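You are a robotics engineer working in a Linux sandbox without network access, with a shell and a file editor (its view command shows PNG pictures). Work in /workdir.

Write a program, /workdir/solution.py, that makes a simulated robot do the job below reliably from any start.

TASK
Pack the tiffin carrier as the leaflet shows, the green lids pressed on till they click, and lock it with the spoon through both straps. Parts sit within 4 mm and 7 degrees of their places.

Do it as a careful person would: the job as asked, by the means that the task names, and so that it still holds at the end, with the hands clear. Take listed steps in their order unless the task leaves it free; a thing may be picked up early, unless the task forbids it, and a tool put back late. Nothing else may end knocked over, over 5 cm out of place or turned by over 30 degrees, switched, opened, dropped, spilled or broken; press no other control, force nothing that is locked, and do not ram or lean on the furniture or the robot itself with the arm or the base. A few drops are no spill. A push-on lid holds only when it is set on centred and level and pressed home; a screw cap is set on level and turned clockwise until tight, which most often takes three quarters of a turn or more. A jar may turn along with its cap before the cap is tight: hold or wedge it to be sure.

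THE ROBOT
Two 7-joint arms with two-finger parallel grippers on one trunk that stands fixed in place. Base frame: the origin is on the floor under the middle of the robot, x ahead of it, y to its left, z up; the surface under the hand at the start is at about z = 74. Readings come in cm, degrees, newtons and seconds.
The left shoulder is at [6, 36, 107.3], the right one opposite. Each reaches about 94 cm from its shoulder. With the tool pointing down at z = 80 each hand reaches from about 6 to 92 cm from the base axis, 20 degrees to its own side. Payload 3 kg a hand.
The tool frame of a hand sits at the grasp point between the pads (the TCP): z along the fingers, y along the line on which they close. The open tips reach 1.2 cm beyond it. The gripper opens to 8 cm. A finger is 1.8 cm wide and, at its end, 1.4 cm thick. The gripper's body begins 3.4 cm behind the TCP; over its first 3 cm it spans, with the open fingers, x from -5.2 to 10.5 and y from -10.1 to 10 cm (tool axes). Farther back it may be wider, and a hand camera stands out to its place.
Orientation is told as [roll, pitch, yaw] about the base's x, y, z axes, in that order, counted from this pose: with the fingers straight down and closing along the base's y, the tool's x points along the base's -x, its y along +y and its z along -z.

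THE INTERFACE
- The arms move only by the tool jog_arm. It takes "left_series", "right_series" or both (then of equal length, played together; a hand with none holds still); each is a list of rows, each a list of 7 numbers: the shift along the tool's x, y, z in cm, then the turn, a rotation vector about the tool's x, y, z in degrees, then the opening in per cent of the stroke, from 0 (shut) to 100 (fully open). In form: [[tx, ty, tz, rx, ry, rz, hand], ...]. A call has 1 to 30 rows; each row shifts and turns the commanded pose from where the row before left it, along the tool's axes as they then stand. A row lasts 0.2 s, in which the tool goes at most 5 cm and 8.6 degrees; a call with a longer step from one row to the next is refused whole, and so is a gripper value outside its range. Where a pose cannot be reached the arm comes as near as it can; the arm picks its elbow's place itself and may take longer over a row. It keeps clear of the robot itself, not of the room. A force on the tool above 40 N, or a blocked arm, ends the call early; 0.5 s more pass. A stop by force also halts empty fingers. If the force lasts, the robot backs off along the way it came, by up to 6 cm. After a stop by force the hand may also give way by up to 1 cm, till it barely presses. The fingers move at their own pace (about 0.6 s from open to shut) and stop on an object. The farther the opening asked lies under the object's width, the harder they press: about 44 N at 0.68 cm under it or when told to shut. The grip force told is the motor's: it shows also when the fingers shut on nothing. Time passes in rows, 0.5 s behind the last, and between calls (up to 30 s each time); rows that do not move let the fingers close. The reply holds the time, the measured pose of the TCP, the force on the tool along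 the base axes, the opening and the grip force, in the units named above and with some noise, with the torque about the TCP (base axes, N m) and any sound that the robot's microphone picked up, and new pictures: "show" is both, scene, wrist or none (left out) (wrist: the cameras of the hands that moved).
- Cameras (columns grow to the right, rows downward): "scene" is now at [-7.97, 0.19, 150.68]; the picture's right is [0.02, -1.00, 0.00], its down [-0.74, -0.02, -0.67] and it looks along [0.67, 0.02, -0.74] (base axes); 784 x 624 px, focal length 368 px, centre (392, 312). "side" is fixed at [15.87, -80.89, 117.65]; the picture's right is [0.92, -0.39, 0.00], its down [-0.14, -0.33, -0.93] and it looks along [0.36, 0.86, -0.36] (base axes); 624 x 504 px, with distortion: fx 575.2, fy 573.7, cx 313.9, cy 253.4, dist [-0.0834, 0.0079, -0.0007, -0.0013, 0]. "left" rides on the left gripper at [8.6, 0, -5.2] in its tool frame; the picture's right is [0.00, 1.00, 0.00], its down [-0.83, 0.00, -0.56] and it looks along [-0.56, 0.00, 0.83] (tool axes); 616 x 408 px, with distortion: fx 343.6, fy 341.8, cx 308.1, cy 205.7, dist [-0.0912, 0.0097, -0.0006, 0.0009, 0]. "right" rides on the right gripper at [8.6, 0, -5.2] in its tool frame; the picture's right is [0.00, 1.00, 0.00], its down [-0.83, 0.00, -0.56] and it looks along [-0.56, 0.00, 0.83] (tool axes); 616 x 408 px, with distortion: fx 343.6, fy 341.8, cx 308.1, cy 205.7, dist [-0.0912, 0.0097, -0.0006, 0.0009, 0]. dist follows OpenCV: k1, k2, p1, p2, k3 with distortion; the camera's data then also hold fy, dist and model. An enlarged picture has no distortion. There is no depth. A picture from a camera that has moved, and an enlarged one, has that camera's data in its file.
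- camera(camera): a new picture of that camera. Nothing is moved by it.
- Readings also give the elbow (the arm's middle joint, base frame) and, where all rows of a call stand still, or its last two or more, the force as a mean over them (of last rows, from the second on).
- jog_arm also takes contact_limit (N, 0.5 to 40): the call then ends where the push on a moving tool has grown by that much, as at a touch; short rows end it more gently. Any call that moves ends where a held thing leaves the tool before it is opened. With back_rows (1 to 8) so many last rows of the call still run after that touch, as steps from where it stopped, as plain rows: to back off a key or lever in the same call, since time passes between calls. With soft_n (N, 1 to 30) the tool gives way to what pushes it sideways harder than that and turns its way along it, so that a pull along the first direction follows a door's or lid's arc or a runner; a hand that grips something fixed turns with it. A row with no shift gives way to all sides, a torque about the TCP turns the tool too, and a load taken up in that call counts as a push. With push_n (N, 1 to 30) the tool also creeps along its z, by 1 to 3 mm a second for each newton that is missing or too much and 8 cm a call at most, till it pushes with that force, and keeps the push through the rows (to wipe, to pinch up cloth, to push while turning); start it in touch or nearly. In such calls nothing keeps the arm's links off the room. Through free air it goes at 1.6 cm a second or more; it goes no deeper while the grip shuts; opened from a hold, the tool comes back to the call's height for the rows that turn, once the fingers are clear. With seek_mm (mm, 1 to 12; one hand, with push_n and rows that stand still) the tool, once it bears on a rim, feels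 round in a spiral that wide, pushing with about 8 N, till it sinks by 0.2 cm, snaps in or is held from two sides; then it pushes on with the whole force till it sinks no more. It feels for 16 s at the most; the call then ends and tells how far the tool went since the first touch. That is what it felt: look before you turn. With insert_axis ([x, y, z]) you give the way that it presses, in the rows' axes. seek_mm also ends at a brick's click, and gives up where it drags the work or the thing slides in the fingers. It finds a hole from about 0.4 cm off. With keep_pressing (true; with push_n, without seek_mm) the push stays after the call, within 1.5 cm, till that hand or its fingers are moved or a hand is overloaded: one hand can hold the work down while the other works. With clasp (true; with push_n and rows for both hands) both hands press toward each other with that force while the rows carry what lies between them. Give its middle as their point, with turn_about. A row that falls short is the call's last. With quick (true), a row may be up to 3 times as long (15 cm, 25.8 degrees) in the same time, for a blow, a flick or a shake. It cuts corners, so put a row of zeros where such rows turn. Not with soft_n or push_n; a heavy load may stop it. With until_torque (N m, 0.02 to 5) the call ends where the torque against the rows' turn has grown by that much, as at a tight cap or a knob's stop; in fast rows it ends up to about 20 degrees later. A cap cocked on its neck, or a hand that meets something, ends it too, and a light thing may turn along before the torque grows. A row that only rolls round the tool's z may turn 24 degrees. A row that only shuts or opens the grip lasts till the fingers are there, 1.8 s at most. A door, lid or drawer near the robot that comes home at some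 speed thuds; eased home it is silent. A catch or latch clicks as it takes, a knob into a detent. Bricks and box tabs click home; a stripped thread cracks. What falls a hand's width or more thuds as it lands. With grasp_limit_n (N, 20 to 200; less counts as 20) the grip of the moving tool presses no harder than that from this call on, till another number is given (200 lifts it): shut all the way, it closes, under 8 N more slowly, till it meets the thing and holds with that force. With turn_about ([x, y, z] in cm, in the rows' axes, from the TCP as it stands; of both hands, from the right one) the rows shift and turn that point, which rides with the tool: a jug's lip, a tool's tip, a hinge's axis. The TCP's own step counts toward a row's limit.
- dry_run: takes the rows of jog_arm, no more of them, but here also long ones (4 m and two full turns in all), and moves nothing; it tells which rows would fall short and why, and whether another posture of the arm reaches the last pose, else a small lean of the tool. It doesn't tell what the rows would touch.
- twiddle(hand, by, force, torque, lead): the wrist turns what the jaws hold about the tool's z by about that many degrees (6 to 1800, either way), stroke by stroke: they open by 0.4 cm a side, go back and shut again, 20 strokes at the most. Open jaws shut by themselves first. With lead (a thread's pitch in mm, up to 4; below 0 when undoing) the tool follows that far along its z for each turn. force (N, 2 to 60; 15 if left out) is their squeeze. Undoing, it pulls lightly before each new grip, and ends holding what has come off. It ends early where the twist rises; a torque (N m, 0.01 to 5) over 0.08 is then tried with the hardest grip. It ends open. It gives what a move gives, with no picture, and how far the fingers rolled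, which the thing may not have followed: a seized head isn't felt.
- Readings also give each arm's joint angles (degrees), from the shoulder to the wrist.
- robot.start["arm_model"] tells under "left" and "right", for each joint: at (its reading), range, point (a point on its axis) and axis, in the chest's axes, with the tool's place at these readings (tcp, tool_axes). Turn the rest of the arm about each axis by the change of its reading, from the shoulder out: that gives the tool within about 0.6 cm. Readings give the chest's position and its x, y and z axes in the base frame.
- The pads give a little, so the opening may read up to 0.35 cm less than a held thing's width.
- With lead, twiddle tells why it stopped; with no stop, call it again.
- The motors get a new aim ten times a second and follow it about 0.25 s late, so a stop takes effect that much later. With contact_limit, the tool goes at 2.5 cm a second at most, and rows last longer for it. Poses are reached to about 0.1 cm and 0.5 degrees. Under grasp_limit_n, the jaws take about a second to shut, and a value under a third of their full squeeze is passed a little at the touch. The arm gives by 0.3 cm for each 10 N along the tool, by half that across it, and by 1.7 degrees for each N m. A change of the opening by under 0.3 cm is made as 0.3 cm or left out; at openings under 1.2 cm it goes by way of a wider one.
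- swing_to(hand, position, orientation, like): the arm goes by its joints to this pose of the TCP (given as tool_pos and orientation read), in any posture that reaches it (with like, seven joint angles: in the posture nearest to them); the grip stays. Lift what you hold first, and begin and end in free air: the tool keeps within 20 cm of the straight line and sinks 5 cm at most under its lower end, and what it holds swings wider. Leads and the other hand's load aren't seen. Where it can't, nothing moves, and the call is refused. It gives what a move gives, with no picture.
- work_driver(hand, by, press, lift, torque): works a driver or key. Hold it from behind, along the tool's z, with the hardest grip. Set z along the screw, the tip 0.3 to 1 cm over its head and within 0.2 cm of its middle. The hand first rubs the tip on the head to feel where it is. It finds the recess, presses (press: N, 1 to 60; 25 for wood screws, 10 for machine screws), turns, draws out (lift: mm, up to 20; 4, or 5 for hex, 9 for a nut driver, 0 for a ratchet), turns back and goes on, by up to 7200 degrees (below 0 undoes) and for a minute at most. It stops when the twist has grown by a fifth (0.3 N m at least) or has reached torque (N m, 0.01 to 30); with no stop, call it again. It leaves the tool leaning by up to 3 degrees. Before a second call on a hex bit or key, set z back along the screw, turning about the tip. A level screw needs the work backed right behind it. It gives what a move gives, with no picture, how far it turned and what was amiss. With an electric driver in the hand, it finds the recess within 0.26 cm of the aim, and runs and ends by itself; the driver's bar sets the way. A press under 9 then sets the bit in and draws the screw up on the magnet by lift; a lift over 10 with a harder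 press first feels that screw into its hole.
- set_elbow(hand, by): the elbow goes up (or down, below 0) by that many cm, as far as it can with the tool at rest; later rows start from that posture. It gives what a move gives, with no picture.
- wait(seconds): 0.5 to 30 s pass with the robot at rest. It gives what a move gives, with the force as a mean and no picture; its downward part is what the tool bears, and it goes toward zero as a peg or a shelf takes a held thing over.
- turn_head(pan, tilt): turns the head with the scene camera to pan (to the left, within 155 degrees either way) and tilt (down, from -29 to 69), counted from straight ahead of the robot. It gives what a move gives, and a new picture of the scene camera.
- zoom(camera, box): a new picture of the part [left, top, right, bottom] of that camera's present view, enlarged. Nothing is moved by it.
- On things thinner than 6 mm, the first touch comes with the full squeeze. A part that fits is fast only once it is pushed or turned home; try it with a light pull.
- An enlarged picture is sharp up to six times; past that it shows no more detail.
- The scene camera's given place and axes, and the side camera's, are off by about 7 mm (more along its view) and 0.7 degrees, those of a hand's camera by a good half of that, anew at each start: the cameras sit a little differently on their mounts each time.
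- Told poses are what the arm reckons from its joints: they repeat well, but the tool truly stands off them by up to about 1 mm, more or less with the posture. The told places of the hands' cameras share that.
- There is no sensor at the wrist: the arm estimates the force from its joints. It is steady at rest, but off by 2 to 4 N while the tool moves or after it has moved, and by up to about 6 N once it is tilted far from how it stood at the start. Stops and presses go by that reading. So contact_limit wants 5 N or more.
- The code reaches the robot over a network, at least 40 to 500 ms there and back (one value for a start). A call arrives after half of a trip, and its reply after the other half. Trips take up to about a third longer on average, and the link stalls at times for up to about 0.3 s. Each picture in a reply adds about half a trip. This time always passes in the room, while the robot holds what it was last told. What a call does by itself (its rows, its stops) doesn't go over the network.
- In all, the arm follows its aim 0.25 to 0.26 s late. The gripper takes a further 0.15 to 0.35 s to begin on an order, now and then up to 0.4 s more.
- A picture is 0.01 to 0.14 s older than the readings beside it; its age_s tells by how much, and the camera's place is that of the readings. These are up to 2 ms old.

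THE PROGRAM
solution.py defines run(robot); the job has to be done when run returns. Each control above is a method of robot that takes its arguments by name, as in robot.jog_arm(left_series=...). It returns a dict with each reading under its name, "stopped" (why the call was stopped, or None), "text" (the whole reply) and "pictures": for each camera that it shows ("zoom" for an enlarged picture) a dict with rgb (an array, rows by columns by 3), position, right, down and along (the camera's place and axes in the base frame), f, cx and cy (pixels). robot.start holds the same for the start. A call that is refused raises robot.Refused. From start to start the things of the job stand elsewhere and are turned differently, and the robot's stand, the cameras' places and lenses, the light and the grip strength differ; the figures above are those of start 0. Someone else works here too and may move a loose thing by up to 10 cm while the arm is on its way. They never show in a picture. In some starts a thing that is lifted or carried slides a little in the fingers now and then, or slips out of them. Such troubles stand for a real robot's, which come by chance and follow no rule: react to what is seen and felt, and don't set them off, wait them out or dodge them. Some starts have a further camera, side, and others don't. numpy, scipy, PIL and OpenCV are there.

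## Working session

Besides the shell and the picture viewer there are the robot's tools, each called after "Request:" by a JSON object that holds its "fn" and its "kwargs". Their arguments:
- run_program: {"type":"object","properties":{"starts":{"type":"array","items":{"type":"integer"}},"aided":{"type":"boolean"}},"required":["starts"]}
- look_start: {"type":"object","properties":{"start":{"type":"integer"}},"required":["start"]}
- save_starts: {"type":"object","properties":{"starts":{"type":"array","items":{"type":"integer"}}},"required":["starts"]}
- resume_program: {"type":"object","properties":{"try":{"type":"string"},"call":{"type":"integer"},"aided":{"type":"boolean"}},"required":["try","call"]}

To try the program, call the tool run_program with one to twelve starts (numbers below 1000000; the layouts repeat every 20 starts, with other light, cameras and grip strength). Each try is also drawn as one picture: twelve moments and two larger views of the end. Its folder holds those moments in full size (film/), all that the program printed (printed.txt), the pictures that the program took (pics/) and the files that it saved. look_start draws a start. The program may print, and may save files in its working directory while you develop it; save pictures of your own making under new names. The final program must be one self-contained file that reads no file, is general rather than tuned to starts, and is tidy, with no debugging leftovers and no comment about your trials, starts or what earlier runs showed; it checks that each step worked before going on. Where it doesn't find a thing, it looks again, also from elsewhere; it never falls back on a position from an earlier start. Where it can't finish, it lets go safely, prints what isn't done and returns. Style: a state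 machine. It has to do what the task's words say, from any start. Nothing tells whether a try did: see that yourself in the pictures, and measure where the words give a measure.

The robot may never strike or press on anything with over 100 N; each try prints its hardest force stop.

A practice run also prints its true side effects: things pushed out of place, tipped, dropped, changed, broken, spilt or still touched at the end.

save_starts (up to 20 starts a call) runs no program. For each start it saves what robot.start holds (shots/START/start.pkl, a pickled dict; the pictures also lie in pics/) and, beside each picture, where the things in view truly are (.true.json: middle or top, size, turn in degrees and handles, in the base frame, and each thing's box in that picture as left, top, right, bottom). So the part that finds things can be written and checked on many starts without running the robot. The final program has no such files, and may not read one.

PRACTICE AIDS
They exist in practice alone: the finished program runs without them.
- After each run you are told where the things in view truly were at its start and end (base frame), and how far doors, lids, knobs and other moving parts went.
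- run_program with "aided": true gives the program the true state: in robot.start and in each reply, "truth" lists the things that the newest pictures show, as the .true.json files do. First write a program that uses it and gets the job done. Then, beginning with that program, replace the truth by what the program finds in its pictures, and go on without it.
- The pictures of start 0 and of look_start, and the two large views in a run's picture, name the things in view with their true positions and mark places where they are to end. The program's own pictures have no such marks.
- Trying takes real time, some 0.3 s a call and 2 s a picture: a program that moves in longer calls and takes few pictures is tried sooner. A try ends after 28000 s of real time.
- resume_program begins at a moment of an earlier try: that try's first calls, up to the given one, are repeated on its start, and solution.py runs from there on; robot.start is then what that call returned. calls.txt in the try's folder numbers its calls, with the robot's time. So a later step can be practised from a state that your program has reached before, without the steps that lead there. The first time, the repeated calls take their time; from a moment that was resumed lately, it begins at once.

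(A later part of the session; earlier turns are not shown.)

```bash
cd /workdir && ls && wc -l src/* && cat dev/build.sh && cat src/p6_job.py
```

```text
__pycache__
dev
pics
runs
shots
solution.py
src
start0
view
  109 src/p0_base.py
  322 src/p1_shapes.py
  341 src/p2_vision.py
  271 src/p3_arm.py
  134 src/p4_world.py
  230 src/p5_plan.py
  570 src/p6_job.py
 1977 total
#!/bin/bash
cd /workdir; cat src/p*.py > solution.py; [ "$1" = final ] || cat dev/wrap.py >> solution.py; python3 -m py_compile solution.py && wc -l solution.py


# ---------------------------------------------------------------- the state machine

# How often a state may run for one step.
VISITS = 12
# How far a thing is likely to be off, along and about its own axes.
ANY_WAY = (0.3, 0.3, 0.3, 4.0, 4.0, 2.0)
UP_OR_DOWN = (0.003, 0.1, 0.5, 0.3, 4.0, 0.01)
LEVEL = (0.003, 0.1, 0.5, 0.3, 0.3, 0.01)
UPRIGHT = (0.3, 0.3, 0.3, 0.1, 0.1, 0.01)
PUSHED = (0.5, 0.05, 0.05, 0.1, 2.0, 0.3)
# How a part may have slid and swung in the jaws.
SLIPS = [(0, 0), (0.25, 0), (-0.25, 0), (0, 7), (0, -7)]
# The offsets of the aim, one for each go at a tight place.
FEELERS = [(0, 0), (0, 0), (0.15, 0), (-0.15, 0), (0, 0.25), (0, -0.25), (0.3, 0), (-0.3, 0)]


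class Job:
    """Each state is a method that does its piece of the work and returns the next state."""

    def __init__(self, robot):
        self.link = Link(robot)
        self.arms = [Arm(self.link, side) for side in ("left", "right")]
        self.world = World()
        self.head_mount, self.calibrated = np.eye(4), False
        self.todo = list(STEPS)
        self.visits, self.sought = collections.Counter(), set()
        self.plan = self.in_hand = self.origin = self.last_seen = None
        self.head_view = self.side_mount = self.lid = None
        self.clicks = 0

    def run(self):
        state = self.survey
        while state is not None:
            self.visits[state] += 1
            if self.visits[state] > VISITS:
                state = self.give_up
            try:
                state = state()
            except Slipped:
                state = self.recover
            except (Blocked, self.link.robot.Refused):
                state = self.back_off

    # ---- what the states share

    @property
    def step(self):
        return self.todo[0]

    @property
    def handling(self):
        return HANDLING[self.step.name]

    @property
    def arm(self):
        return self.plan.arm

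    @property
    def held(self):
        return Thing(self.step.name, self.arm.pose @ self.in_hand)

    def other(self, arm):
        return self.arms[arm is self.arms[0]]

    def hand_for(self, pose):
        """The hand's pose that gives the held part a pose in the carrier's frame.

        After jams it feels around that pose, across the way in."""
        tight, wide = FEELERS[self.visits[self.unjam] % len(FEELERS)]
        feeler = shift(0, wide, tight) if self.step.name == "spoon" else shift(tight, wide, 0)
        return self.world.carrier.pose @ feeler @ pose @ inverse(self.in_hand)

    def overview(self):
        """Finds the fixtures with the head's camera, and returns its enlarged views around them."""
        world = self.world
        for arm in self.arms:
            arm.park()
        self.head_view = whole = View(self.link.picture("scene"), self.head_mount)
        for name in FIXTURES:
            if not world.named(name):
                world.find([whole], name)
        ends = [tray.pose[:3, 3] for tray in world.named(*TRAYS)]
        if len(ends) < 2:
            ends = [(WORK_MIDDLE[0], arm.points[0, 1], TABLE) for arm in self.arms]
        return [View(self.link.picture("scene", middle, 0.34), self.head_mount)
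                for middle in whole.project(np.linspace(*ends, 3))[0]]

    def look_down(self, arm, target, distance, aside, slope):
        """The hand camera's view of a point from over everything, or None if out of reach."""
        heading = arm.azimuth(shift(*target)) + arm.sign * aside
        obstacles = self.world.obstacles()
        for extra in (0, 3, 6, 9):
            hand = look_pose(target, distance + extra, heading, slope)
            if (hand[2, 3] > TABLE + 23 and clearance(hand, arm.width, obstacles) > 2.5
                    and arm.strain(hand, obstacles) < 2.0):
                self.other(arm).park()
                arm.travel(hand)
                return arm.look()
        return None

    def measure_held(self, view):
        """Corrects the held part's pose in the hand, and tells whether it still sits well there."""
        held, carrier, handling = self.held, self.world.carrier, self.handling
        if view.share(held, [carrier]) < 0.6 * Camera(view.told, view.mount).share(held, ()):
            return True
        slips = [shift(x) @ turn(y=tilt) for x, tilt in SLIPS[:None if handling.guided else 1]]
        starts = [shift(z=-sag) @ held.pose @ slip for slip in slips for sag in (0, 0.4, 0.8, -0.3)]
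        freedom = ANY_WAY if handling.guided else LEVEL if handling.soft else UP_OR_DOWN
        likeness, pose = fit_free([view], held, [carrier], starts, freedom)
        if (likeness < (GLIMPSED if handling.soft else FOUND)
                or tilt_of(inverse(held.pose) @ pose) > (15 if handling.guided else 8)):
            if handling.soft and not self.arm.holds:
                raise Slipped
            return handling.soft
        if not handling.guided:
            pose[:3, :3] = held.pose[:3, :3]
        self.in_hand = inverse(self.arm.pose) @ pose
        return True

    def has_room(self):
        """Whether the hand can take the part to its place the way that it now holds it."""
        goal, obstacles = self.hand_for(self.plan.release), self.world.obstacles()
        return (clearance(goal, self.handling.loose, obstacles) > -0.3
                and self.arm.strain(goal, obstacles) < np.inf)

    def take_bearings(self):
        """Measures the held part and the carrier in one view; tells whether the part can go in."""
        world, carrier, view = self.world, self.world.carrier, self.arm.look()
        spoon, before = self.step.name == "spoon", carrier.pose
        if not spoon and not self.measure_held(view):
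            return False
        view.hiders = [*view.hiders, self.held]
        if not world.locate(view, carrier):
            world.forget(carrier)
            return False
        if spoon and gap(before, carrier.pose) < 0.6:
            # This view runs along the spoon's way, and tells little of how long that is.
            carrier.pose = abreast(carrier.pose, before)
        return self.has_room()

    # ---- finding things

    def survey(self):
        """Takes stock of the table with the head's camera."""
        self.world.things = []
        views = self.overview()
        for name in filter(self.lacking, KINDS):
            self.world.find(views, name, self.lacking(name))
        return self.choose if self.calibrated else self.calibrate

    def lacking(self, name):
        """How many things of a kind are still needed, and not known to be anywhere."""
        needed = sum(step.name == name for step in self.todo) + (name == "carrier")
        return max(0, needed - len(self.world.named(name)))

    def missing(self):
        """The kind of thing to look for, if any; later parts are looked for only once."""
        later = (step.name for step in self.todo if step.name not in self.sought)
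        return next(filter(self.lacking, ("carrier", self.step.name, *later)), None)

    def calibrate(self):
        """Finds out how the cameras sit, from views all round the parts on each side."""
        world, offsets, seen = self.world, [], []
        loose = world.named(*HANDLING)
        middle = np.mean([thing.pose[1, 3] for thing in world.named("carrier") or loose] or [0.0])
        for arm in self.arms:
            group = [thing for thing in loose if arm.sign * (thing.pose[1, 3] - middle) > 0
                     and world.floor(thing.pose) > TABLE]
            if len(group) < 2:
                return self.survey
            target = np.mean([thing.pose[:3, 3] for thing in group], axis=0) + (0, 0, 2)
            views = [self.look_down(arm, target, 30, aside, slope)
                     for aside, slope in ((90, 75), (10, 60), (-80, 75), (-170, 70))]
            views = [view for view in views if view]
            offsets.append(sweep(views[0], Thing("group", np.eye(4), Stack(group)), (), 5.0))
            for thing in group:
                thing.pose = offsets[-1] @ thing.pose
            group = [thing for thing in group
                     if refine(views[0], thing, world.others(thing), 1.8).likeness > FOUND]
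            fit(list(itertools.product(views, group)), {thing: standing(thing) for thing in group},
                world.others(), [(arm.mount, [0.4] * 6)], (12, 8, 4, 2))
            seen += group
        view = self.head_view
        self.head_mount[:] = inverse(view.told) @ np.mean(offsets, axis=0) @ view.pose
        fit([(view, thing) for thing in seen], {}, (), [(self.head_mount, [0.7] * 6)], (8, 4, 2))
        self.calibrated = True
        return self.survey

    def search(self):
        """Looks for what is missing: where it was, with the head, and all over the table."""
        name = self.missing()
        self.sought.add(name)
        if any(self.world.find(views, name) for views in self.sights()) or name != self.missing():
            return self.choose
        may_be_inside = self.visits[self.lift] and self.visits[self.search] < 3
        return self.inspect if may_be_inside else self.give_up

    def sights(self):
        """Yields one set of views after another, moving the cameras only as far as needed."""
        def from_above(place, *asides):
            arm = self.arms[int(place[1] < 0)]
            views = (self.look_down(arm, place, 36, aside, 75) for aside in asides)
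            return ([view] for view in views if view)

        if self.last_seen is not None:
            yield from from_above(raised(self.last_seen, TABLE)[:3, 3], 0, -90)
        yield self.overview()
        for y, x in itertools.product((-50, -25, 0, 25, 50), (45, 70)):
            yield from from_above(np.array([x, y, TABLE]), 0)

    # ---- taking a part

    def choose(self):
        """Picks the part, the arm and the hold for the next step."""
        if not self.todo:
            return self.finish
        if self.missing():
            return self.search
        plan = (best_plan(self.arms, self.world, self.step)
                or rescue_plan(self.arms, self.world, self.step))
        if plan is None:
            return self.survey
        self.plan = plan
        self.other(self.arm).park()
        if self.world.in_carrier(plan.thing):
            self.arm.opening = self.handling.loose
            self.arm.travel(raised(self.grasp_pose(), CRUISE))
            return self.grasp
        return self.approach

    def approach(self):
        """Looks at the part and its neighbours from high up, and at the part from close by."""
        arm, world, thing = self.arm, self.world, self.plan.thing
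        arm.opening = self.handling.wide
        near = [other for other in world.others(thing) if other.name != "leaflet"
                and gap(other.pose, thing.pose) < (24 if other is world.carrier else 15)]
        wanted = [thing, *(other for other in near if other is world.carrier)]
        arm.travel(world.vantage(arm, raised(self.grasp_pose(), CRUISE), wanted))
        view, moved = arm.look(), False
        for other in (thing, *near):
            if view.share(other, world.others(other)) > 0.5 and not world.locate(view, other):
                moved |= world.follow(view, other)
        if moved:
            return self.choose
        arm.travel(shift(z=8) @ self.grasp_pose())
        if world.locate(arm.look(), thing):
            return self.grasp
        self.last_seen = thing.pose
        world.forget(thing)
        return self.choose

    def grasp_pose(self):
        """The planned hold on the part where it is now, with the finger tips off the floor."""
        hand = self.plan.thing.pose @ self.plan.twist @ self.plan.hold
        tips = apply(hand, box((-0.9, 0.9), (-3.5, 3.5), (1.2,)))[:, 2].min()
        return shift(z=max(0.0, self.world.floor(hand) + 0.12 - tips)) @ hand

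    def grasp(self):
        """Feels its way down around the part, and checks that the jaws shut on it."""
        arm, thing, hand = self.arm, self.plan.thing, self.grasp_pose()
        inside = self.world.in_carrier(thing)
        above = raised(hand, CRUISE - 4) if inside else shift(z=3.0) @ hand
        if arm.settle(above) and arm.feel(hand) < 0.4:
            (arm.pinch if self.handling.soft else arm.grip)(self.handling.tight)
            if arm.holds and abs(arm.width - self.handling.width) < 0.35:
                arm.load = arm.width
                self.in_hand = inverse(arm.pose) @ thing.pose @ self.plan.twist
                self.in_hand[1, 3] = inverse(self.plan.hold)[1, 3]
                self.origin = self.origin if inside else thing.pose @ self.plan.twist
                self.world.forget(thing)
                return self.lift
            arm.grip(self.handling.loose if inside else self.handling.wide)
        self.world.misses.append(hand)
        arm.move(raised(arm.pose, CRUISE), step=1.5)
        if inside:
            self.world.forget(thing)
        return self.inspect if inside else self.choose

    def lift(self):
        """Takes the part up, or out the way it went in."""
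        arm, held, carrier = self.arm, self.held, self.world.carrier.pose
        out = shift(z=4.0) @ held.pose
        if self.world.in_carrier(held):
            if held.name == "spoon" and gap(held.pose, carrier @ self.plan.place) < 1.0:
                return self.slide
            out = carrier @ entry(held.name, inverse(carrier) @ held.pose)
        arm.move(out @ inverse(self.in_hand), step=0.8)
        self.clicks = self.link.clicks
        return self.carry if self.plan.direct else self.set_aside

    def set_aside(self):
        """Puts the part back, or down where both arms reach it, to be taken anew."""
        arm, pose = self.arm, self.origin
        if not self.plan.direct or arm.strain(pose @ inverse(self.in_hand),
                                              self.world.obstacles()) == np.inf:
            pose = resting_place(self.arms, arm, self.world, self.step.name, self.in_hand)
        if pose is None:
            return self.give_up
        self.put_down(pose)
        return self.choose

    def put_down(self, pose):
        arm, hand = self.arm, pose @ inverse(self.in_hand)
        self.other(arm).park()
        arm.travel(shift(z=6.0) @ hand)
        arm.feel(hand)
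        arm.grip(self.handling.wide)
        self.world.things.append(Thing(self.step.name, pose))
        arm.move(raised(arm.pose, CRUISE), step=2.0)

    # ---- putting it in

    def carry(self):
        """Brings the part over the carrier, and looks whether that still stands where it did."""
        arm, world = self.arm, self.world
        over = raised(self.hand_for(entry(self.step.name, self.plan.release)), CRUISE)
        arm.travel(world.vantage(arm, over, [world.carrier], [Thing(self.step.name, self.in_hand)]))
        return self.align if self.take_bearings() else self.set_aside

    def align(self):
        """Lines the part up with its way in, till a look leaves nothing to correct."""
        way_in = entry(self.step.name, self.plan.release)
        if self.arm.pose[2, 3] > CRUISE - 1:
            self.arm.travel(self.hand_for(way_in))
        if self.step.name == "spoon":
            return self.aim_spoon
        for _ in range(3):
            self.arm.settle(self.hand_for(way_in))
            if not self.take_bearings():
                return self.set_aside
            if self.arm.miss(self.hand_for(way_in)) < 0.3:
                break
        return self.lower if self.arm.settle(self.hand_for(way_in)) else self.set_aside

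    def lower(self):
        """Takes the part down, and feels whether it gets to its place."""
        arm, handling, release = self.arm, self.handling, self.plan.release
        halt = raised(release, STRAP_TOP - 0.7) if handling.guided else shift(z=2.0) @ release
        if arm.feel(self.hand_for(halt)) > 0.3:
            return self.unjam
        if not handling.guided and self.carrier_moved():
            return self.unjam
        missing = arm.feel(self.hand_for(release))
        return self.release if missing + min(handling.drop, 0.0) < 0.3 else self.unjam

    def carrier_moved(self):
        """Whether a look from inside the carrier, too close to measure it, shows a shift."""
        carrier = self.world.carrier
        before = carrier.pose
        self.world.locate(self.arm.look(hiders=[self.held]), carrier)
        seen, carrier.pose = carrier.pose, before
        return gap(seen, before) > 0.6

    def aim_spoon(self):
        """Measures the spoon against the carrier with both hands' cameras, and corrects its aim."""
        arm, helper, world = self.arm, self.other(self.arm), self.world
        way_in = entry("spoon", self.plan.place)
        way = [self.hand_for(way_in), self.hand_for(self.plan.place)]
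        lookout = side_look(helper, arm, world, self.held, way) if arm.settle(way[0]) else None
        if lookout is None:
            return self.set_aside
        if helper.miss(lookout) > 3.0:
            helper.travel(lookout)
        for _ in range(3):
            self.side_mount = helper.mount.copy()
            view = self.side_view(apply(self.held.pose, SPOON_TIP))
            match = fit([(view, world.carrier)], {}, [self.held], [(view.mount, [0.2] * 6)],
                        (12, 6, 3))[0]
            starts = [arm.pose @ turn(y=tilt) @ self.in_hand
                      for tilt in sorted(np.arange(-30.0, 30.1, 1.5), key=abs)]
            likeness, pose = fit_free([view, arm.look()], self.held, [world.carrier], starts,
                                      np.multiply(ANY_WAY, 0.5))
            if min(match.quality, likeness) < FOUND:
                helper.park()
                return self.carry if self.visits[self.aim_spoon] % 2 else self.set_aside
            self.in_hand = inverse(arm.pose) @ abreast(pose, self.held.pose)
            error = arm.miss(self.hand_for(way_in))
            if error > 1.0:
                return self.aim_spoon if self.has_room() else self.set_aside
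            arm.settle(self.hand_for(way_in))
            if error < 0.12:
                break
        return self.thread

    def side_view(self, target):
        arm = self.arm
        view = self.other(arm).look(target, [Thing("palm", arm.pose, PALM),
                                             *fingers(arm.pose, arm.width)])
        view.mount = self.side_mount
        return view

    def thread(self):
        """Slides the spoon through the straps, and watches at each that it pushes nothing along."""
        arm, carrier, place = self.arm, self.world.carrier, self.plan.place
        home = self.step.seat + SPOON_TIP[0]
        for tip in (-STRAP + 0.8, STRAP + 0.8):
            if arm.feel(self.hand_for(place @ shift(x=tip - home))) > 0.3:
                return self.unjam
            hole = (0, 0, np.mean(HOLE))
            view, trial = self.side_view(apply(carrier.pose, hole)), carrier.at(carrier.pose.copy())
            fit([(view, trial)], {trial: PUSHED}, [self.held], (), (20, 8, 3))
            if abs(apply(inverse(carrier.pose) @ trial.pose, hole)[0]) > 0.35:
                return self.unjam
        return self.release if arm.feel(self.hand_for(place)) < 0.25 else self.unjam

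    def slide(self):
        """Moves a spoon that is already through both straps along to its place."""
        goal = abreast(self.held.pose, self.world.carrier.pose @ self.plan.place)
        self.arm.feel(goal @ inverse(self.in_hand))
        return self.release

    def unjam(self):
        """Takes a part that did not get to its place back out, for another go."""
        print(f"The {self.step.name} did not go home.")
        self.withdraw()
        if self.visits[self.unjam] % 4:
            return self.align
        self.world.misses.append(self.hand_for(self.plan.release))
        return self.set_aside

    def withdraw(self):
        """If the held part is on its way into the carrier, takes it back out along that way."""
        release = self.plan.release
        start, end = (apply(self.world.carrier.pose, pose[:3, 3])
                      for pose in (entry(self.step.name, release), release))
        out, here = unit(start - end), self.held.pose[:3, 3]
        way = (start - here) @ out
        if way > 0.0 and np.linalg.norm(start - here - way * out) < 4.0:
            self.arm.move(shift(*way * out) @ self.arm.pose, step=0.6)

    def release(self):
        """Opens the jaws a little, and draws the hand straight up."""
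        arm, self.last_seen = self.arm, self.held.pose
        arm.grip(self.handling.loose)
        self.other(arm).park()
        arm.move(shift(z=3.0) @ arm.pose, step=0.5)
        arm.move(raised(arm.pose, CRUISE), step=2.0)
        return self.inspect

    def inspect(self):
        """Looks whether the part sits in a seat that was free; if it does, the step is done."""
        world, carrier, name = self.world, self.world.carrier, self.step.name
        views = self.two_views()
        part, place = self.find_inside(views)
        if part is None:
            return self.choose
        lid, clicked = name == "green lid", self.link.clicks > self.clicks
        seated = (gap(place, part.pose) < (0.3 if name == "spoon" else 0.4)
                  and tilt_of(part.pose) < 7.0
                  and abs(part.pose[2, 3] - place[2, 3]) < (0.9 if lid else 0.45))
        if lid and not clicked and seated and self.visits[self.press] < 2 * self.visits[self.lift]:
            self.lid = part.at(upright((*part.pose[:2, 3], place[2, 3])))
            return self.press
        if not (clicked if lid else seated):
            world.things.append(part)
            return self.choose
        part.pose = place
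        fit([(view, part) for view in views], {part: standing(part, 0.3, 1.0)}, [carrier],
            reaches=(6, 3))
        world.pack(part.at(inverse(carrier.pose) @ part.pose))
        self.todo.pop(0)
        for record in (self.visits, world.misses, *(arm.barred for arm in self.arms)):
            record.clear()
        return self.choose

    def find_inside(self, views):
        """The part and its seat, if the views show it at a free one; the planned seat comes first.

        After a slip the part may be anywhere, so it has to show more clearly."""
        carrier, name = self.world.carrier, self.step.name
        parts = carrier.shape.parts
        places = sorted((carrier.pose @ poses[0] for poses in free_seats(parts, self.step)),
                        key=lambda place: gap(place, carrier.pose @ self.plan.place))
        for view in views if name in AMID_STEEL else ():
            top = [part for part in parts if part.name == self.step.base][-1]
            view.make_grey(apply(carrier.pose @ top.pose, BARE_STEEL))
        least = RECOGNISED if self.visits[self.recover] > self.visits[self.search] else FOUND
        for place in places:
            part = Thing(name, place, AMID_STEEL.get(name))
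            starts = [place] + [sweep(views[0], part.at(shift(z=z) @ place), [carrier], radius)
                                for z, radius in ((0, 1.5), (1, 3.0), (2, 3.0))]
            likeness, part.pose = fit_free(views, part, [carrier], starts,
                                           UPRIGHT if self.handling.soft else ANY_WAY)
            if likeness > least and not is_packed(parts, name, inverse(carrier.pose) @ part.pose):
                return part, min(places, key=lambda place: gap(place, part.pose))
        return None, None

    def two_views(self):
        """Views of the part's place from two points apart, with the carrier measured in them."""
        arm, world, carrier = self.arm, self.world, self.world.carrier
        arm.opening = 8.0
        self.other(arm).park()
        views, hands = [], []
        for _ in range(2):
            part = Thing(self.step.name, carrier.pose @ self.plan.place)
            over = raised(part.pose @ self.plan.hold, CRUISE)
            hands.append(world.vantage(arm, over, [part, carrier], away_from=hands))
            arm.travel(hands[-1])
            views.append(arm.look())
            world.locate(views[-1], carrier, [part])
        fit([(view, carrier) for view in views], {carrier: standing(carrier)}, [part], (), (4, 2))
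        return views

    def press(self):
        """Presses the lid with the shut fingers, harder each time, and listens for its click."""
        choice = press_pose([self.arm, self.other(self.arm)], self.world, self.lid)
        if choice is None:
            return self.give_up
        arm, hand = choice
        self.other(arm).park()
        arm.opening = 0.0
        arm.travel(raised(hand, TABLE + STRAP_TOP + 3))
        arm.settle(raised(hand, TABLE + STRAP_TOP + 3))
        arm.feel(shift(z=1.0) @ hand)
        for limit in (8, 18, 30):
            if self.link.clicks == self.clicks:
                arm.move(shift(z=-0.04 * limit) @ hand, step=0.15, contact_limit=limit)
        arm.move(shift(z=2.0) @ hand, step=0.5)
        arm.move(raised(hand, CRUISE), step=2.0)
        return self.inspect

    # ---- troubles and ends

    def recover(self):
        """When the grip has gone slack, looks whether the part is gone, and where it must be."""
        arm, self.last_seen = self.arm, self.held.pose
        if abs(arm.width - self.handling.width) < min(0.25, self.handling.width / 2):
            arm.load = arm.width
            self.withdraw()
            if fit_free([arm.look()], self.held, [self.world.carrier], [self.held.pose],
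                        UP_OR_DOWN)[0] > FOUND:
                return self.carry
        print(f"The {self.step.name} slipped out of the hand.")
        arm.grip(self.handling.loose)
        arm.move(raised(arm.pose, max(arm.pose[2, 3], CRUISE)), step=1.5)
        return self.inspect if gap(self.last_seen, self.world.carrier.pose) < 14.0 else self.choose

    def back_off(self):
        """After a blocked or refused move, lifts the hands and goes on from what can be seen."""
        print("A move was held up.")
        for arm in self.arms:
            if arm.load:
                self.withdraw()
            if arm.pose[2, 3] < CRUISE:
                arm.move(raised(arm.pose, CRUISE), step=1.0)
        return self.carry if any(arm.load for arm in self.arms) else self.survey

    def finish(self):
        """Clears the hands."""
        for arm in self.arms:
            arm.park()
        print("The carrier is packed and locked.")

    def give_up(self):
        """Puts down what is held, clears the hands and tells what is left."""
        try:
            if self.plan and self.arm.load:
                self.withdraw()
                self.put_down(self.origin)
            for arm in self.arms:
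                arm.park()
        except (Slipped, Blocked, self.link.robot.Refused):
            print("The hands could not be cleared.")
        print("Not done:", ", ".join(step.name for step in self.todo) or "nothing")


def run(robot):
    Job(robot).run()
```

```bash
cd /workdir && cat src/p0_base.py src/p3_arm.py src/p4_world.py
```

```text
"""Packs the tiffin carrier in the leaflet's order and locks it with the spoon.

Lengths are in cm and angles in degrees. A pose is a 4x4 matrix. A thing's own
frame has its origin under its middle, z up and x along its straps, ears or shaft.
"""
import collections
import itertools
import operator
from typing import NamedTuple

import cv2
import numpy as np
from scipy.spatial import ConvexHull, cKDTree
from scipy.spatial.transform import Rotation

TABLE = 74.0
TRAY_FLOOR = TABLE + 0.4
CRUISE = TABLE + 29.0
# With the hand at this height the wrist is level with the shoulder, and closest to it.
CRAMPED = TABLE + 12.0
# The middle of what both hands reach with ease.
WORK_MIDDLE = np.array([50.0, 0.0, 0.0])


# ---------------------------------------------------------------- geometry

def shift(x=0.0, y=0.0, z=0.0):
    pose = np.eye(4)
    pose[:3, 3] = x, y, z
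    return pose


def turn(x=0.0, y=0.0, z=0.0):
    """The pose of a rotation vector."""
    pose = np.eye(4)
    pose[:3, :3] = cv2.Rodrigues(np.radians([x, y, z]).astype(float))[0]
    return pose


def turn_of(pose):
    return Rotation.from_matrix(pose[:3, :3]).as_rotvec(degrees=True)


def inverse(pose):
    return np.linalg.inv(pose)


def apply(pose, points):
    return np.asarray(points, float) @ pose[:3, :3].T + pose[:3, 3]


def unit(vectors):
    return vectors / (np.linalg.norm(vectors, axis=-1, keepdims=True) + 1e-12)


def wrap(angle):
    return (angle + 180.0) % 360.0 - 180.0


def yaw_of(pose):
    """The part of a pose's rotation that is about the vertical."""
    return np.degrees(np.arctan2(pose[1, 0] - pose[0, 1], pose[0, 0] + pose[1, 1]))


def tilt_of(pose):
    return np.degrees(np.arccos(np.clip(pose[2, 2], -1.0, 1.0)))


def upright(position, yaw=0.0):
    return shift(*position) @ turn(z=yaw)


def gap(a, b):
    """The horizontal distance between two poses."""
    return float(np.linalg.norm(a[:2, 3] - b[:2, 3]))


def alike(a, b, distance, angle):
    """Whether two poses, their heights aside, are within that distance and angle."""
    return gap(a, b) < distance and np.linalg.norm(turn_of(inverse(a) @ b)) < angle


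DOWN = np.diag([-1.0, 1.0, -1.0, 1.0])


def hand_pose(position, yaw=0.0, lean=0.0):
    """Fingers down and camera facing yaw; lean raises the camera's side."""
    return upright(position, yaw) @ turn(y=lean) @ DOWN


LENS = np.array([[0.0, -0.8275, -0.5615, 8.6], [1.0, 0.0, 0.0, 0.0],
                 [0.0, -0.5615, 0.8275, -5.2], [0.0, 0.0, 0.0, 1.0]])


def look_pose(target, distance, heading, slope):
    """The hand pose whose camera faces heading and looks down on target by slope."""
    pose = hand_pose((0, 0, 0), heading, slope - 55.84)
    pose[:3, 3] = np.asarray(target) - apply(pose @ LENS, (0, 0, distance))
    return pose


def abreast(pose, other):
    """The pose, slid along its own x till it is abreast of the other."""
    return pose @ shift(x=(inverse(pose) @ other)[0, 3])


def raised(pose, z):
    """The pose at another height."""
    return shift(z=z - pose[2, 3]) @ pose


# ---------------------------------------------------------------- the arms

class Slipped(Exception):
    """What a hand held has left it."""


class Blocked(Exception):
    """A hand met something on a way that was thought to be free."""


class Link:
    """The robot, its latest readings and the number of clicks that it has heard."""

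    def __init__(self, robot):
        self.robot = robot
        self.state = robot.start
        self.clicks = 0

    def call(self, control, **arguments):
        reply = getattr(self.robot, control)(**arguments)
        self.state = {**self.state, **reply}
        self.clicks += any(line.startswith("heard") and ("snap" in line or "click" in line)
                           for line in reply["text"].splitlines())
        return reply

    def picture(self, camera, middle=None, span=None):
        """A camera's picture, or the enlarged part around a pixel."""
        if middle is None:
            return self.call("camera", camera=camera)["pictures"][camera]
        size = np.array(self.robot.start["pictures"][camera]["rgb"].shape[1::-1])
        half = size * span / 2
        middle = np.clip(middle, half, size - half)
        corners = [int(value) for value in (*(middle - half), *(middle + half))]
        return self.call("zoom", camera=camera, box=corners)["pictures"]["zoom"]


class Arm:
    """One arm and its hand.

    load is the width of what it carries, or 0; barred are poses that it has fallen short of."""

    def __init__(self, link, side):
        self.link, self.side = link, side
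        self.sign = 1 if side == "left" else -1
        self.opening, self.load, self.barred = 8.0, 0.0, []
        self.mount = np.eye(4)
        start = link.robot.start
        model = start["arm_model"][side]
        chest = shift(*start["chest position"])
        chest[:3, :3] = np.array(start["chest axes"]).T
        self.home = np.array(model["at"], float)
        self.limits = np.array(model["range"], float)
        self.points = apply(chest, model["point"])
        self.axes = unit(np.array(model["axis"]) @ chest[:3, :3].T)
        tool = shift(*model["tcp"])
        tool[:3, :3] = Rotation.from_matrix(np.array(model["tool_axes"]).T).as_matrix()
        self.tool = chest @ tool

    def reading(self, name):
        return self.link.state[f"{self.side}_{name}"]

    @property
    def pose(self):
        pose = shift(*self.reading("tool_pos"))
        pose[:3, :3] = Rotation.from_euler("xyz", self.reading("orientation"), True).as_matrix()
        return pose @ DOWN

    @property
    def width(self):
        return self.reading("width")

    @property
    def holds(self):
        return self.reading("gripper_force") > 0.9 and self.width > 0.12

    def look(self, target=None, hiders=()):
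        """The view of the hand's camera, enlarged around a target if one is given."""
        hiders = [*fingers(self.pose, self.width), *hiders]
        if target is None:
            return View(self.link.picture(self.side), self.mount, hiders)
        middle = Camera(self.pose @ LENS, self.mount).project(target)[0]
        return View(self.link.picture(self.side, middle, 0.5), self.mount, hiders)

    def azimuth(self, pose):
        x, y = pose[:2, 3] - self.points[0, :2]
        return np.degrees(np.arctan2(y, x))

    def split(self, pose, near=None):
        """Position, yaw and tilt of a pose; the yaw is close to near, or to the wrist's middle."""
        if near is None:
            near = self.azimuth(pose) + self.sign * self.limits[6].mean()
        level = pose @ DOWN
        yaw = near + wrap(yaw_of(level) - near)
        return np.r_[pose[:3, 3], yaw, turn_of(turn(z=-yaw) @ level)]

    def chain(self, angles):
        """The joints' points and axes, and the tool's pose, at these joint angles."""
        pose, points, axes = np.eye(4), [], []
        for point, axis, angle in zip(self.points, self.axes, angles - self.home):
            points.append(pose[:3, :3] @ point + pose[:3, 3])
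            axes.append(pose[:3, :3] @ axis)
            step = turn(*(axis * angle))
            step[:3, 3] = point - step[:3, :3] @ point
            pose = pose @ step
        return np.array(points), np.array(axes), pose @ self.tool

    def solve(self, pose):
        """Joint angles that give the pose with the elbow as high as may be, or None."""
        low, high = (self.limits + (3, -3)).T
        angles = np.array([-self.sign * self.azimuth(pose), 10, 0, 110, 0, 60, 0], float)
        angles[6] = self.sign * (self.split(pose)[3] - self.azimuth(pose))
        for _ in range(40):
            angles = np.clip(angles, low, high)
            points, axes, tool = self.chain(angles)
            error = np.r_[pose[:3, 3] - tool[:3, 3], 0.5 * turn_of(pose @ inverse(tool)),
                          -0.01 * angles[2]]
            slope = np.vstack([np.radians(np.cross(axes, tool[:3, 3] - points)).T, 0.5 * axes.T,
                               0.01 * np.eye(7)[2]])
            for _ in range(2):
                step = np.linalg.solve(slope.T @ slope + 1e-5 * np.eye(7), slope.T @ error)
                slope[:, (angles <= low) & (step < 0) | (angles >= high) & (step > 0)] = 0.0
            if np.abs(step).max() < 0.5:
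                return angles if np.abs(error[:6]).max() < 0.4 else None
            angles = angles + step * min(1.0, 20.0 / np.abs(step).max())
        return None

    def links(self, angles):
        """Points along the middle of the wrist and the forearm."""
        points, axes, _ = self.chain(angles)
        wrist = points[5] + np.outer((-6, 0, 6), axes[5])
        return np.vstack([wrist, np.linspace(points[5], points[3], 6)[1:]])

    def body(self, hand):
        """Points on the hand and the forearm, with the hand at that pose."""
        points = [apply(hand, PALM.room), *(finger.room for finger in fingers(hand, self.width))]
        angles = self.solve(hand)
        if angles is not None:
            points += [middle + box(*[(-4.0, 4.0)] * 3) for middle in self.links(angles)]
        return np.vstack(points)

    def strain(self, pose, obstacles):
        """How awkward the pose is for the arm: 0 is easy, and infinity cannot be done."""
        angles = self.solve(pose)
        if (angles is None or abs(angles[2]) > 80
                or any(alike(pose, other, 2.0, 6.0) for other in self.barred)):
            return np.inf
        tall = obstacles[obstacles[:, 2] > pose[2, 3] + 6]
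        if len(tall) and np.linalg.norm(tall[:, None] - self.links(angles), axis=2).min() < 7.0:
            return np.inf
        spare = np.minimum(angles - self.limits[:, 0], self.limits[:, 1] - angles)
        return (abs(angles[2]) / 80 + np.maximum(1 - spare / 25, 0).sum()
                + max(0.0, 70 - angles[3]) / 30)

    def jog(self, rows, **options):
        grip = 100.0 * self.opening / 8.0
        series = [[*map(float, row), grip] for row in rows]
        reply = self.link.call("jog_arm", **{self.side + "_series": series}, **options)
        slack = "left the tool" in (reply["stopped"] or "") and not self.holds
        if self.load and (slack or self.width < self.load - 0.18):
            self.load = 0.0
            raise Slipped
        return reply["stopped"]

    def grip(self, opening):
        self.opening, self.load = opening, 0.0
        self.jog(np.zeros((3, 6)))

    def pinch(self, opening):
        """Shuts on soft food in the smallest strokes, a bit further each time, till it is felt."""
        for aim in np.arange(opening, opening - 0.41, -0.05):
            for stroke in (aim + 0.32, aim, aim):
                self.grip(stroke)
            if self.holds and self.width < opening - 0.03:
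                break

    def move(self, goal, step=3.5, unwind=False, **options):
        """Goes straight to the goal, and tells whether nothing stopped it.

        It turns the short way, or with unwind the way that the wrist allows. What is held level
        at both ends stays level."""
        wrist = self.sign * self.reading("joint angles")[6]
        here = self.split(self.pose, self.azimuth(self.pose) + wrist)
        there = self.split(goal, None if unwind else here[3])
        for _ in range(12):
            change = there - here
            count = 1 + int(max(np.linalg.norm(change[:3]) / step,
                                (abs(change[3]) + np.linalg.norm(change[4:])) / 8.0))
            last = count <= 28
            batch = np.linspace(here, there, count + 1)[1:None if last else min(count, 31)]
            poses = [upright(stop[:3], stop[3]) @ turn(*stop[4:]) @ DOWN for stop in batch]
            moves = [inverse(a) @ b for a, b in zip([self.pose, *poses], poses)]
            rows = [np.r_[move[:3, 3], turn_of(move)] for move in moves]
            stopped = self.jog(rows + [np.zeros(6)] * (2 * last), **options)
            if stopped and "left the tool" not in stopped:
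                return False
            if last and not stopped:
                if "out of reach" in self.link.state["text"] and self.miss(goal) > 0.25:
                    self.barred.append(goal)
                return True
            done = np.argmin([self.miss(pose) for pose in poses]) if stopped else -1
            here = self.split(self.pose, batch[done][3])
        return False

    def swing(self, goal):
        """Goes to the goal by its joints, in its plain posture, if that way stays high enough."""
        now, angles = np.array(self.reading("joint angles")), self.solve(goal)
        if angles is None or min(self.chain(between)[2][2, 3]
                                 for between in np.linspace(now, angles, 12)) < CRUISE - 2.5:
            return False
        orientation = Rotation.from_matrix((goal @ DOWN)[:3, :3]).as_euler("xyz", True)
        try:
            reply = self.link.call("swing_to", hand=self.side, position=goal[:3, 3].tolist(),
                                   orientation=orientation.tolist(), like=angles.tolist())
        except self.link.robot.Refused:
            return False
        if reply["stopped"]:
            raise Blocked
        return True

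    def travel(self, goal):
        """Goes to the goal over the top of everything."""
        up, over = (raised(pose, max(pose[2, 3], CRUISE)) for pose in (self.pose, goal))
        if self.miss(up) > 1.0 or not self.load and abs(self.width - self.opening) > 0.5:
            if not self.move(up):
                raise Blocked
        if self.load or not self.swing(over):
            if not self.move(over, unwind=True):
                raise Blocked
            self.lift_elbow()
        if goal[2, 3] < CRUISE and (self.miss(over) > 2.0 or not self.move(goal, step=2.5)):
            raise Blocked

    def park(self):
        """Goes out of the way of the other arm and of the head's camera."""
        place = hand_pose((32, 62 * self.sign, CRUISE + 5))
        if self.miss(place) > 3.0:
            self.travel(place)

    def miss(self, goal):
        """How far the hand is from the goal; a degree counts as 0.15 cm."""
        error = inverse(goal) @ self.pose
        return max(np.linalg.norm(error[:3, 3]), 0.15 * np.linalg.norm(turn_of(error)))

    def settle(self, goal):
        """Goes to a goal close by as exactly as it can, and tells whether it is there."""
        for _ in range(3):
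            if self.miss(goal) < 0.045 or not self.move(goal, step=1.5):
                break
        return self.miss(goal) < 0.25

    def feel(self, goal, limit=6.0):
        """Goes on to the goal or till it is held up, gently at the end; returns the way left."""
        way = goal[:3, 3] - self.pose[:3, 3]
        missing, way = np.linalg.norm(way), unit(way)
        for _ in range(4):
            free = missing < 1.5 or self.move(shift(*-way) @ goal, step=0.5, contact_limit=limit)
            free = free and self.move(goal, step=0.2, contact_limit=limit)
            before, missing = missing, (goal[:3, 3] - self.pose[:3, 3]) @ way
            if free or missing < 0.3 or missing > before - 0.2:
                break
        return missing

    def lift_elbow(self):
        """Brings the elbow back up where turns of the wrist have swung it out."""
        angles = self.solve(self.pose)
        if angles is not None:
            sunk = self.chain(angles)[0][3, 2] - self.reading("elbow")[2]
            if sunk > 2.0:
                self.link.call("set_elbow", hand=self.side, by=float(sunk))


# ---------------------------------------------------------------- what is where

# How much likeness it takes to believe a sighting.
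GLIMPSED, CONFIRMED, FOUND, RECOGNISED = 0.22, 0.29, 0.35, 0.45
# Any pale, straight edge looks a little like the spoon's shaft.
DOUBT = {"spoon": 0.22}
# The distance and the turn within which a moved carrier is looked for.
FAR = (11.0, 15.0)
SPOON_REST = 0.9
KINDS = ("rice tin", "tiffin lid", "chutney pot", "green lid", "empty tin", "carrier",
         "inner plate", "handle", "spoon", "idli")


class World:
    """The fixtures, the loose parts and the carrier, each where it was last seen.

    misses are the hand poses in which a part could not be taken or put in."""

    def __init__(self):
        self.things, self.misses = [], []
        self.carrier = Thing("carrier", shift(z=TABLE), Stack([Thing("frame", np.eye(4))]))

    def named(self, *names):
        return [thing for thing in self.things if thing.name in names]

    def others(self, *but):
        """The things that can hide something."""
        return [thing for thing in self.things if thing not in but and thing.name not in TRAYS]

    def obstacles(self, *but):
        rooms = [thing.room for thing in self.things if thing not in but]
        return np.vstack([np.zeros((0, 3)), *rooms])

    def floor(self, pose):
        """The height of the tray or the table under a pose."""
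        for tray in self.named(*TRAYS):
            if np.abs(inverse(tray.pose) @ pose)[:2, 3].max() < 15.5:
                return TRAY_FLOOR
        return TABLE

    def in_carrier(self, thing):
        return thing.pose[2, 3] > TABLE + 2.5 or (
            thing is not self.carrier and gap(thing.pose, self.carrier.pose) < 4.0)

    def levels(self, thing):
        """The heights at which the thing may stand."""
        if self.in_carrier(thing):
            return [thing.pose[2, 3]]
        floor = self.floor(thing.pose)
        return [floor + SPOON_REST, floor] if thing.name == "spoon" else [floor]

    def pack(self, part):
        self.carrier.shape = Stack([*self.carrier.shape.parts, part])

    def forget(self, thing):
        self.things = [other for other in self.things if other is not thing]

    def find(self, views, name, count=1):
        """Adds up to count things of a kind that the views show, and tells whether it did."""
        if name == "carrier":
            seed = self.carrier
        elif name in FIXTURES:
            seed = Thing(name, upright((0, 0, TABLE), -90))
        else:
            seed = Thing(name, shift(z=TRAY_FLOOR + SPOON_REST * (name == "spoon")))
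        others = self.named(*TRAYS) if name in TRAYS else self.others()
        if name == "carrier" and len(seed.shape.parts) > 1:
            matches = [refine(view, seed.at(seed.pose), others, *FAR) for view in views]
            candidates = [(match.likeness, match.thing) for match in matches]
        else:
            candidates = detect(views, seed, others)
        found = []
        for likeness, thing in sorted(candidates, key=lambda pair: -pair[0]):
            apart = all(gap(thing.pose, other.pose) > 3.5 for other in (*others, *found))
            clear = likeness - DOUBT.get(name, 0) > (GLIMPSED if name in FIXTURES else RECOGNISED)
            if apart and clear and len(found) < count:
                found.append(thing)
        if found and name == "carrier":
            self.carrier.pose, found = found[0].pose, [self.carrier]
        self.things += found
        return bool(found)

    def locate(self, view, thing, hiders=()):
        """Corrects a thing's pose if the view shows it close by, and tells whether it does."""
        others = [*self.others(thing), *hiders]
        near, far = (max((refine(view, thing.at(raised(thing.pose, z)), others, *reach)
                          for z in self.levels(thing)), key=lambda match: match.likeness)
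                     for reach in ((), FAR if thing is self.carrier else (2.5, 8.0)))
        match = far if far.likeness > near.likeness + 0.08 else near
        in_place = gap(match.thing.pose, thing.pose) < 0.4
        if match.likeness - DOUBT.get(thing.name, 0) < (CONFIRMED if in_place else FOUND):
            return False
        thing.pose = match.thing.pose
        return True

    def follow(self, view, thing):
        """Looks all over the view for a thing that was moved, and tells whether it is there."""
        known = self.things
        self.forget(thing)
        if self.find([view], thing.name):
            return True
        self.things = known
        return False

    def vantage(self, arm, pose, wanted, held=(), away_from=()):
        """The hand's pose, shifted sideways to where its camera sees the wanted things best."""
        def sight(hand):
            hiders = [*fingers(hand, arm.opening), *(part.at(hand @ part.pose) for part in held)]
            camera = Camera(hand @ LENS, arm.mount, hiders)
            shares = [camera.share(thing, self.others(thing)) for thing in wanted]
            return min(shares) + np.mean(shares) - 0.005 * gap(hand, pose)

        hands = [shift(*offset) @ pose for offset in grid((-10, 10), (-10, 10), 5.0)]
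        hands = [hand for hand in hands if all(gap(hand, other) > 11 for other in away_from)]
        obstacles = self.obstacles()
        return next((hand for hand in sorted(hands, key=sight, reverse=True)
                     if arm.strain(hand, obstacles) < 2.0), pose)


def fit_free(sightings, thing, others, starts, freedom):
    """Fits a part that may be tilted, from each start in turn till one fits well."""
    freedom = np.multiply(freedom, [1] * 5 + [1 if thing.shape.period else 0.01])
    best = 0.0, thing.pose
    for start, reaches in itertools.product(starts, ((10, 5, 3), (24, 12, 6, 3))):
        trial = thing.at(start.copy())
        matches = fit([(view, trial) for view in sightings], {trial: freedom}, others, (), reaches)
        likeness = np.mean([match.likeness for match in matches])
        if likeness > best[0] + 0.02:
            best = likeness, trial.pose
        if likeness > 0.62:
            break
    return best
```

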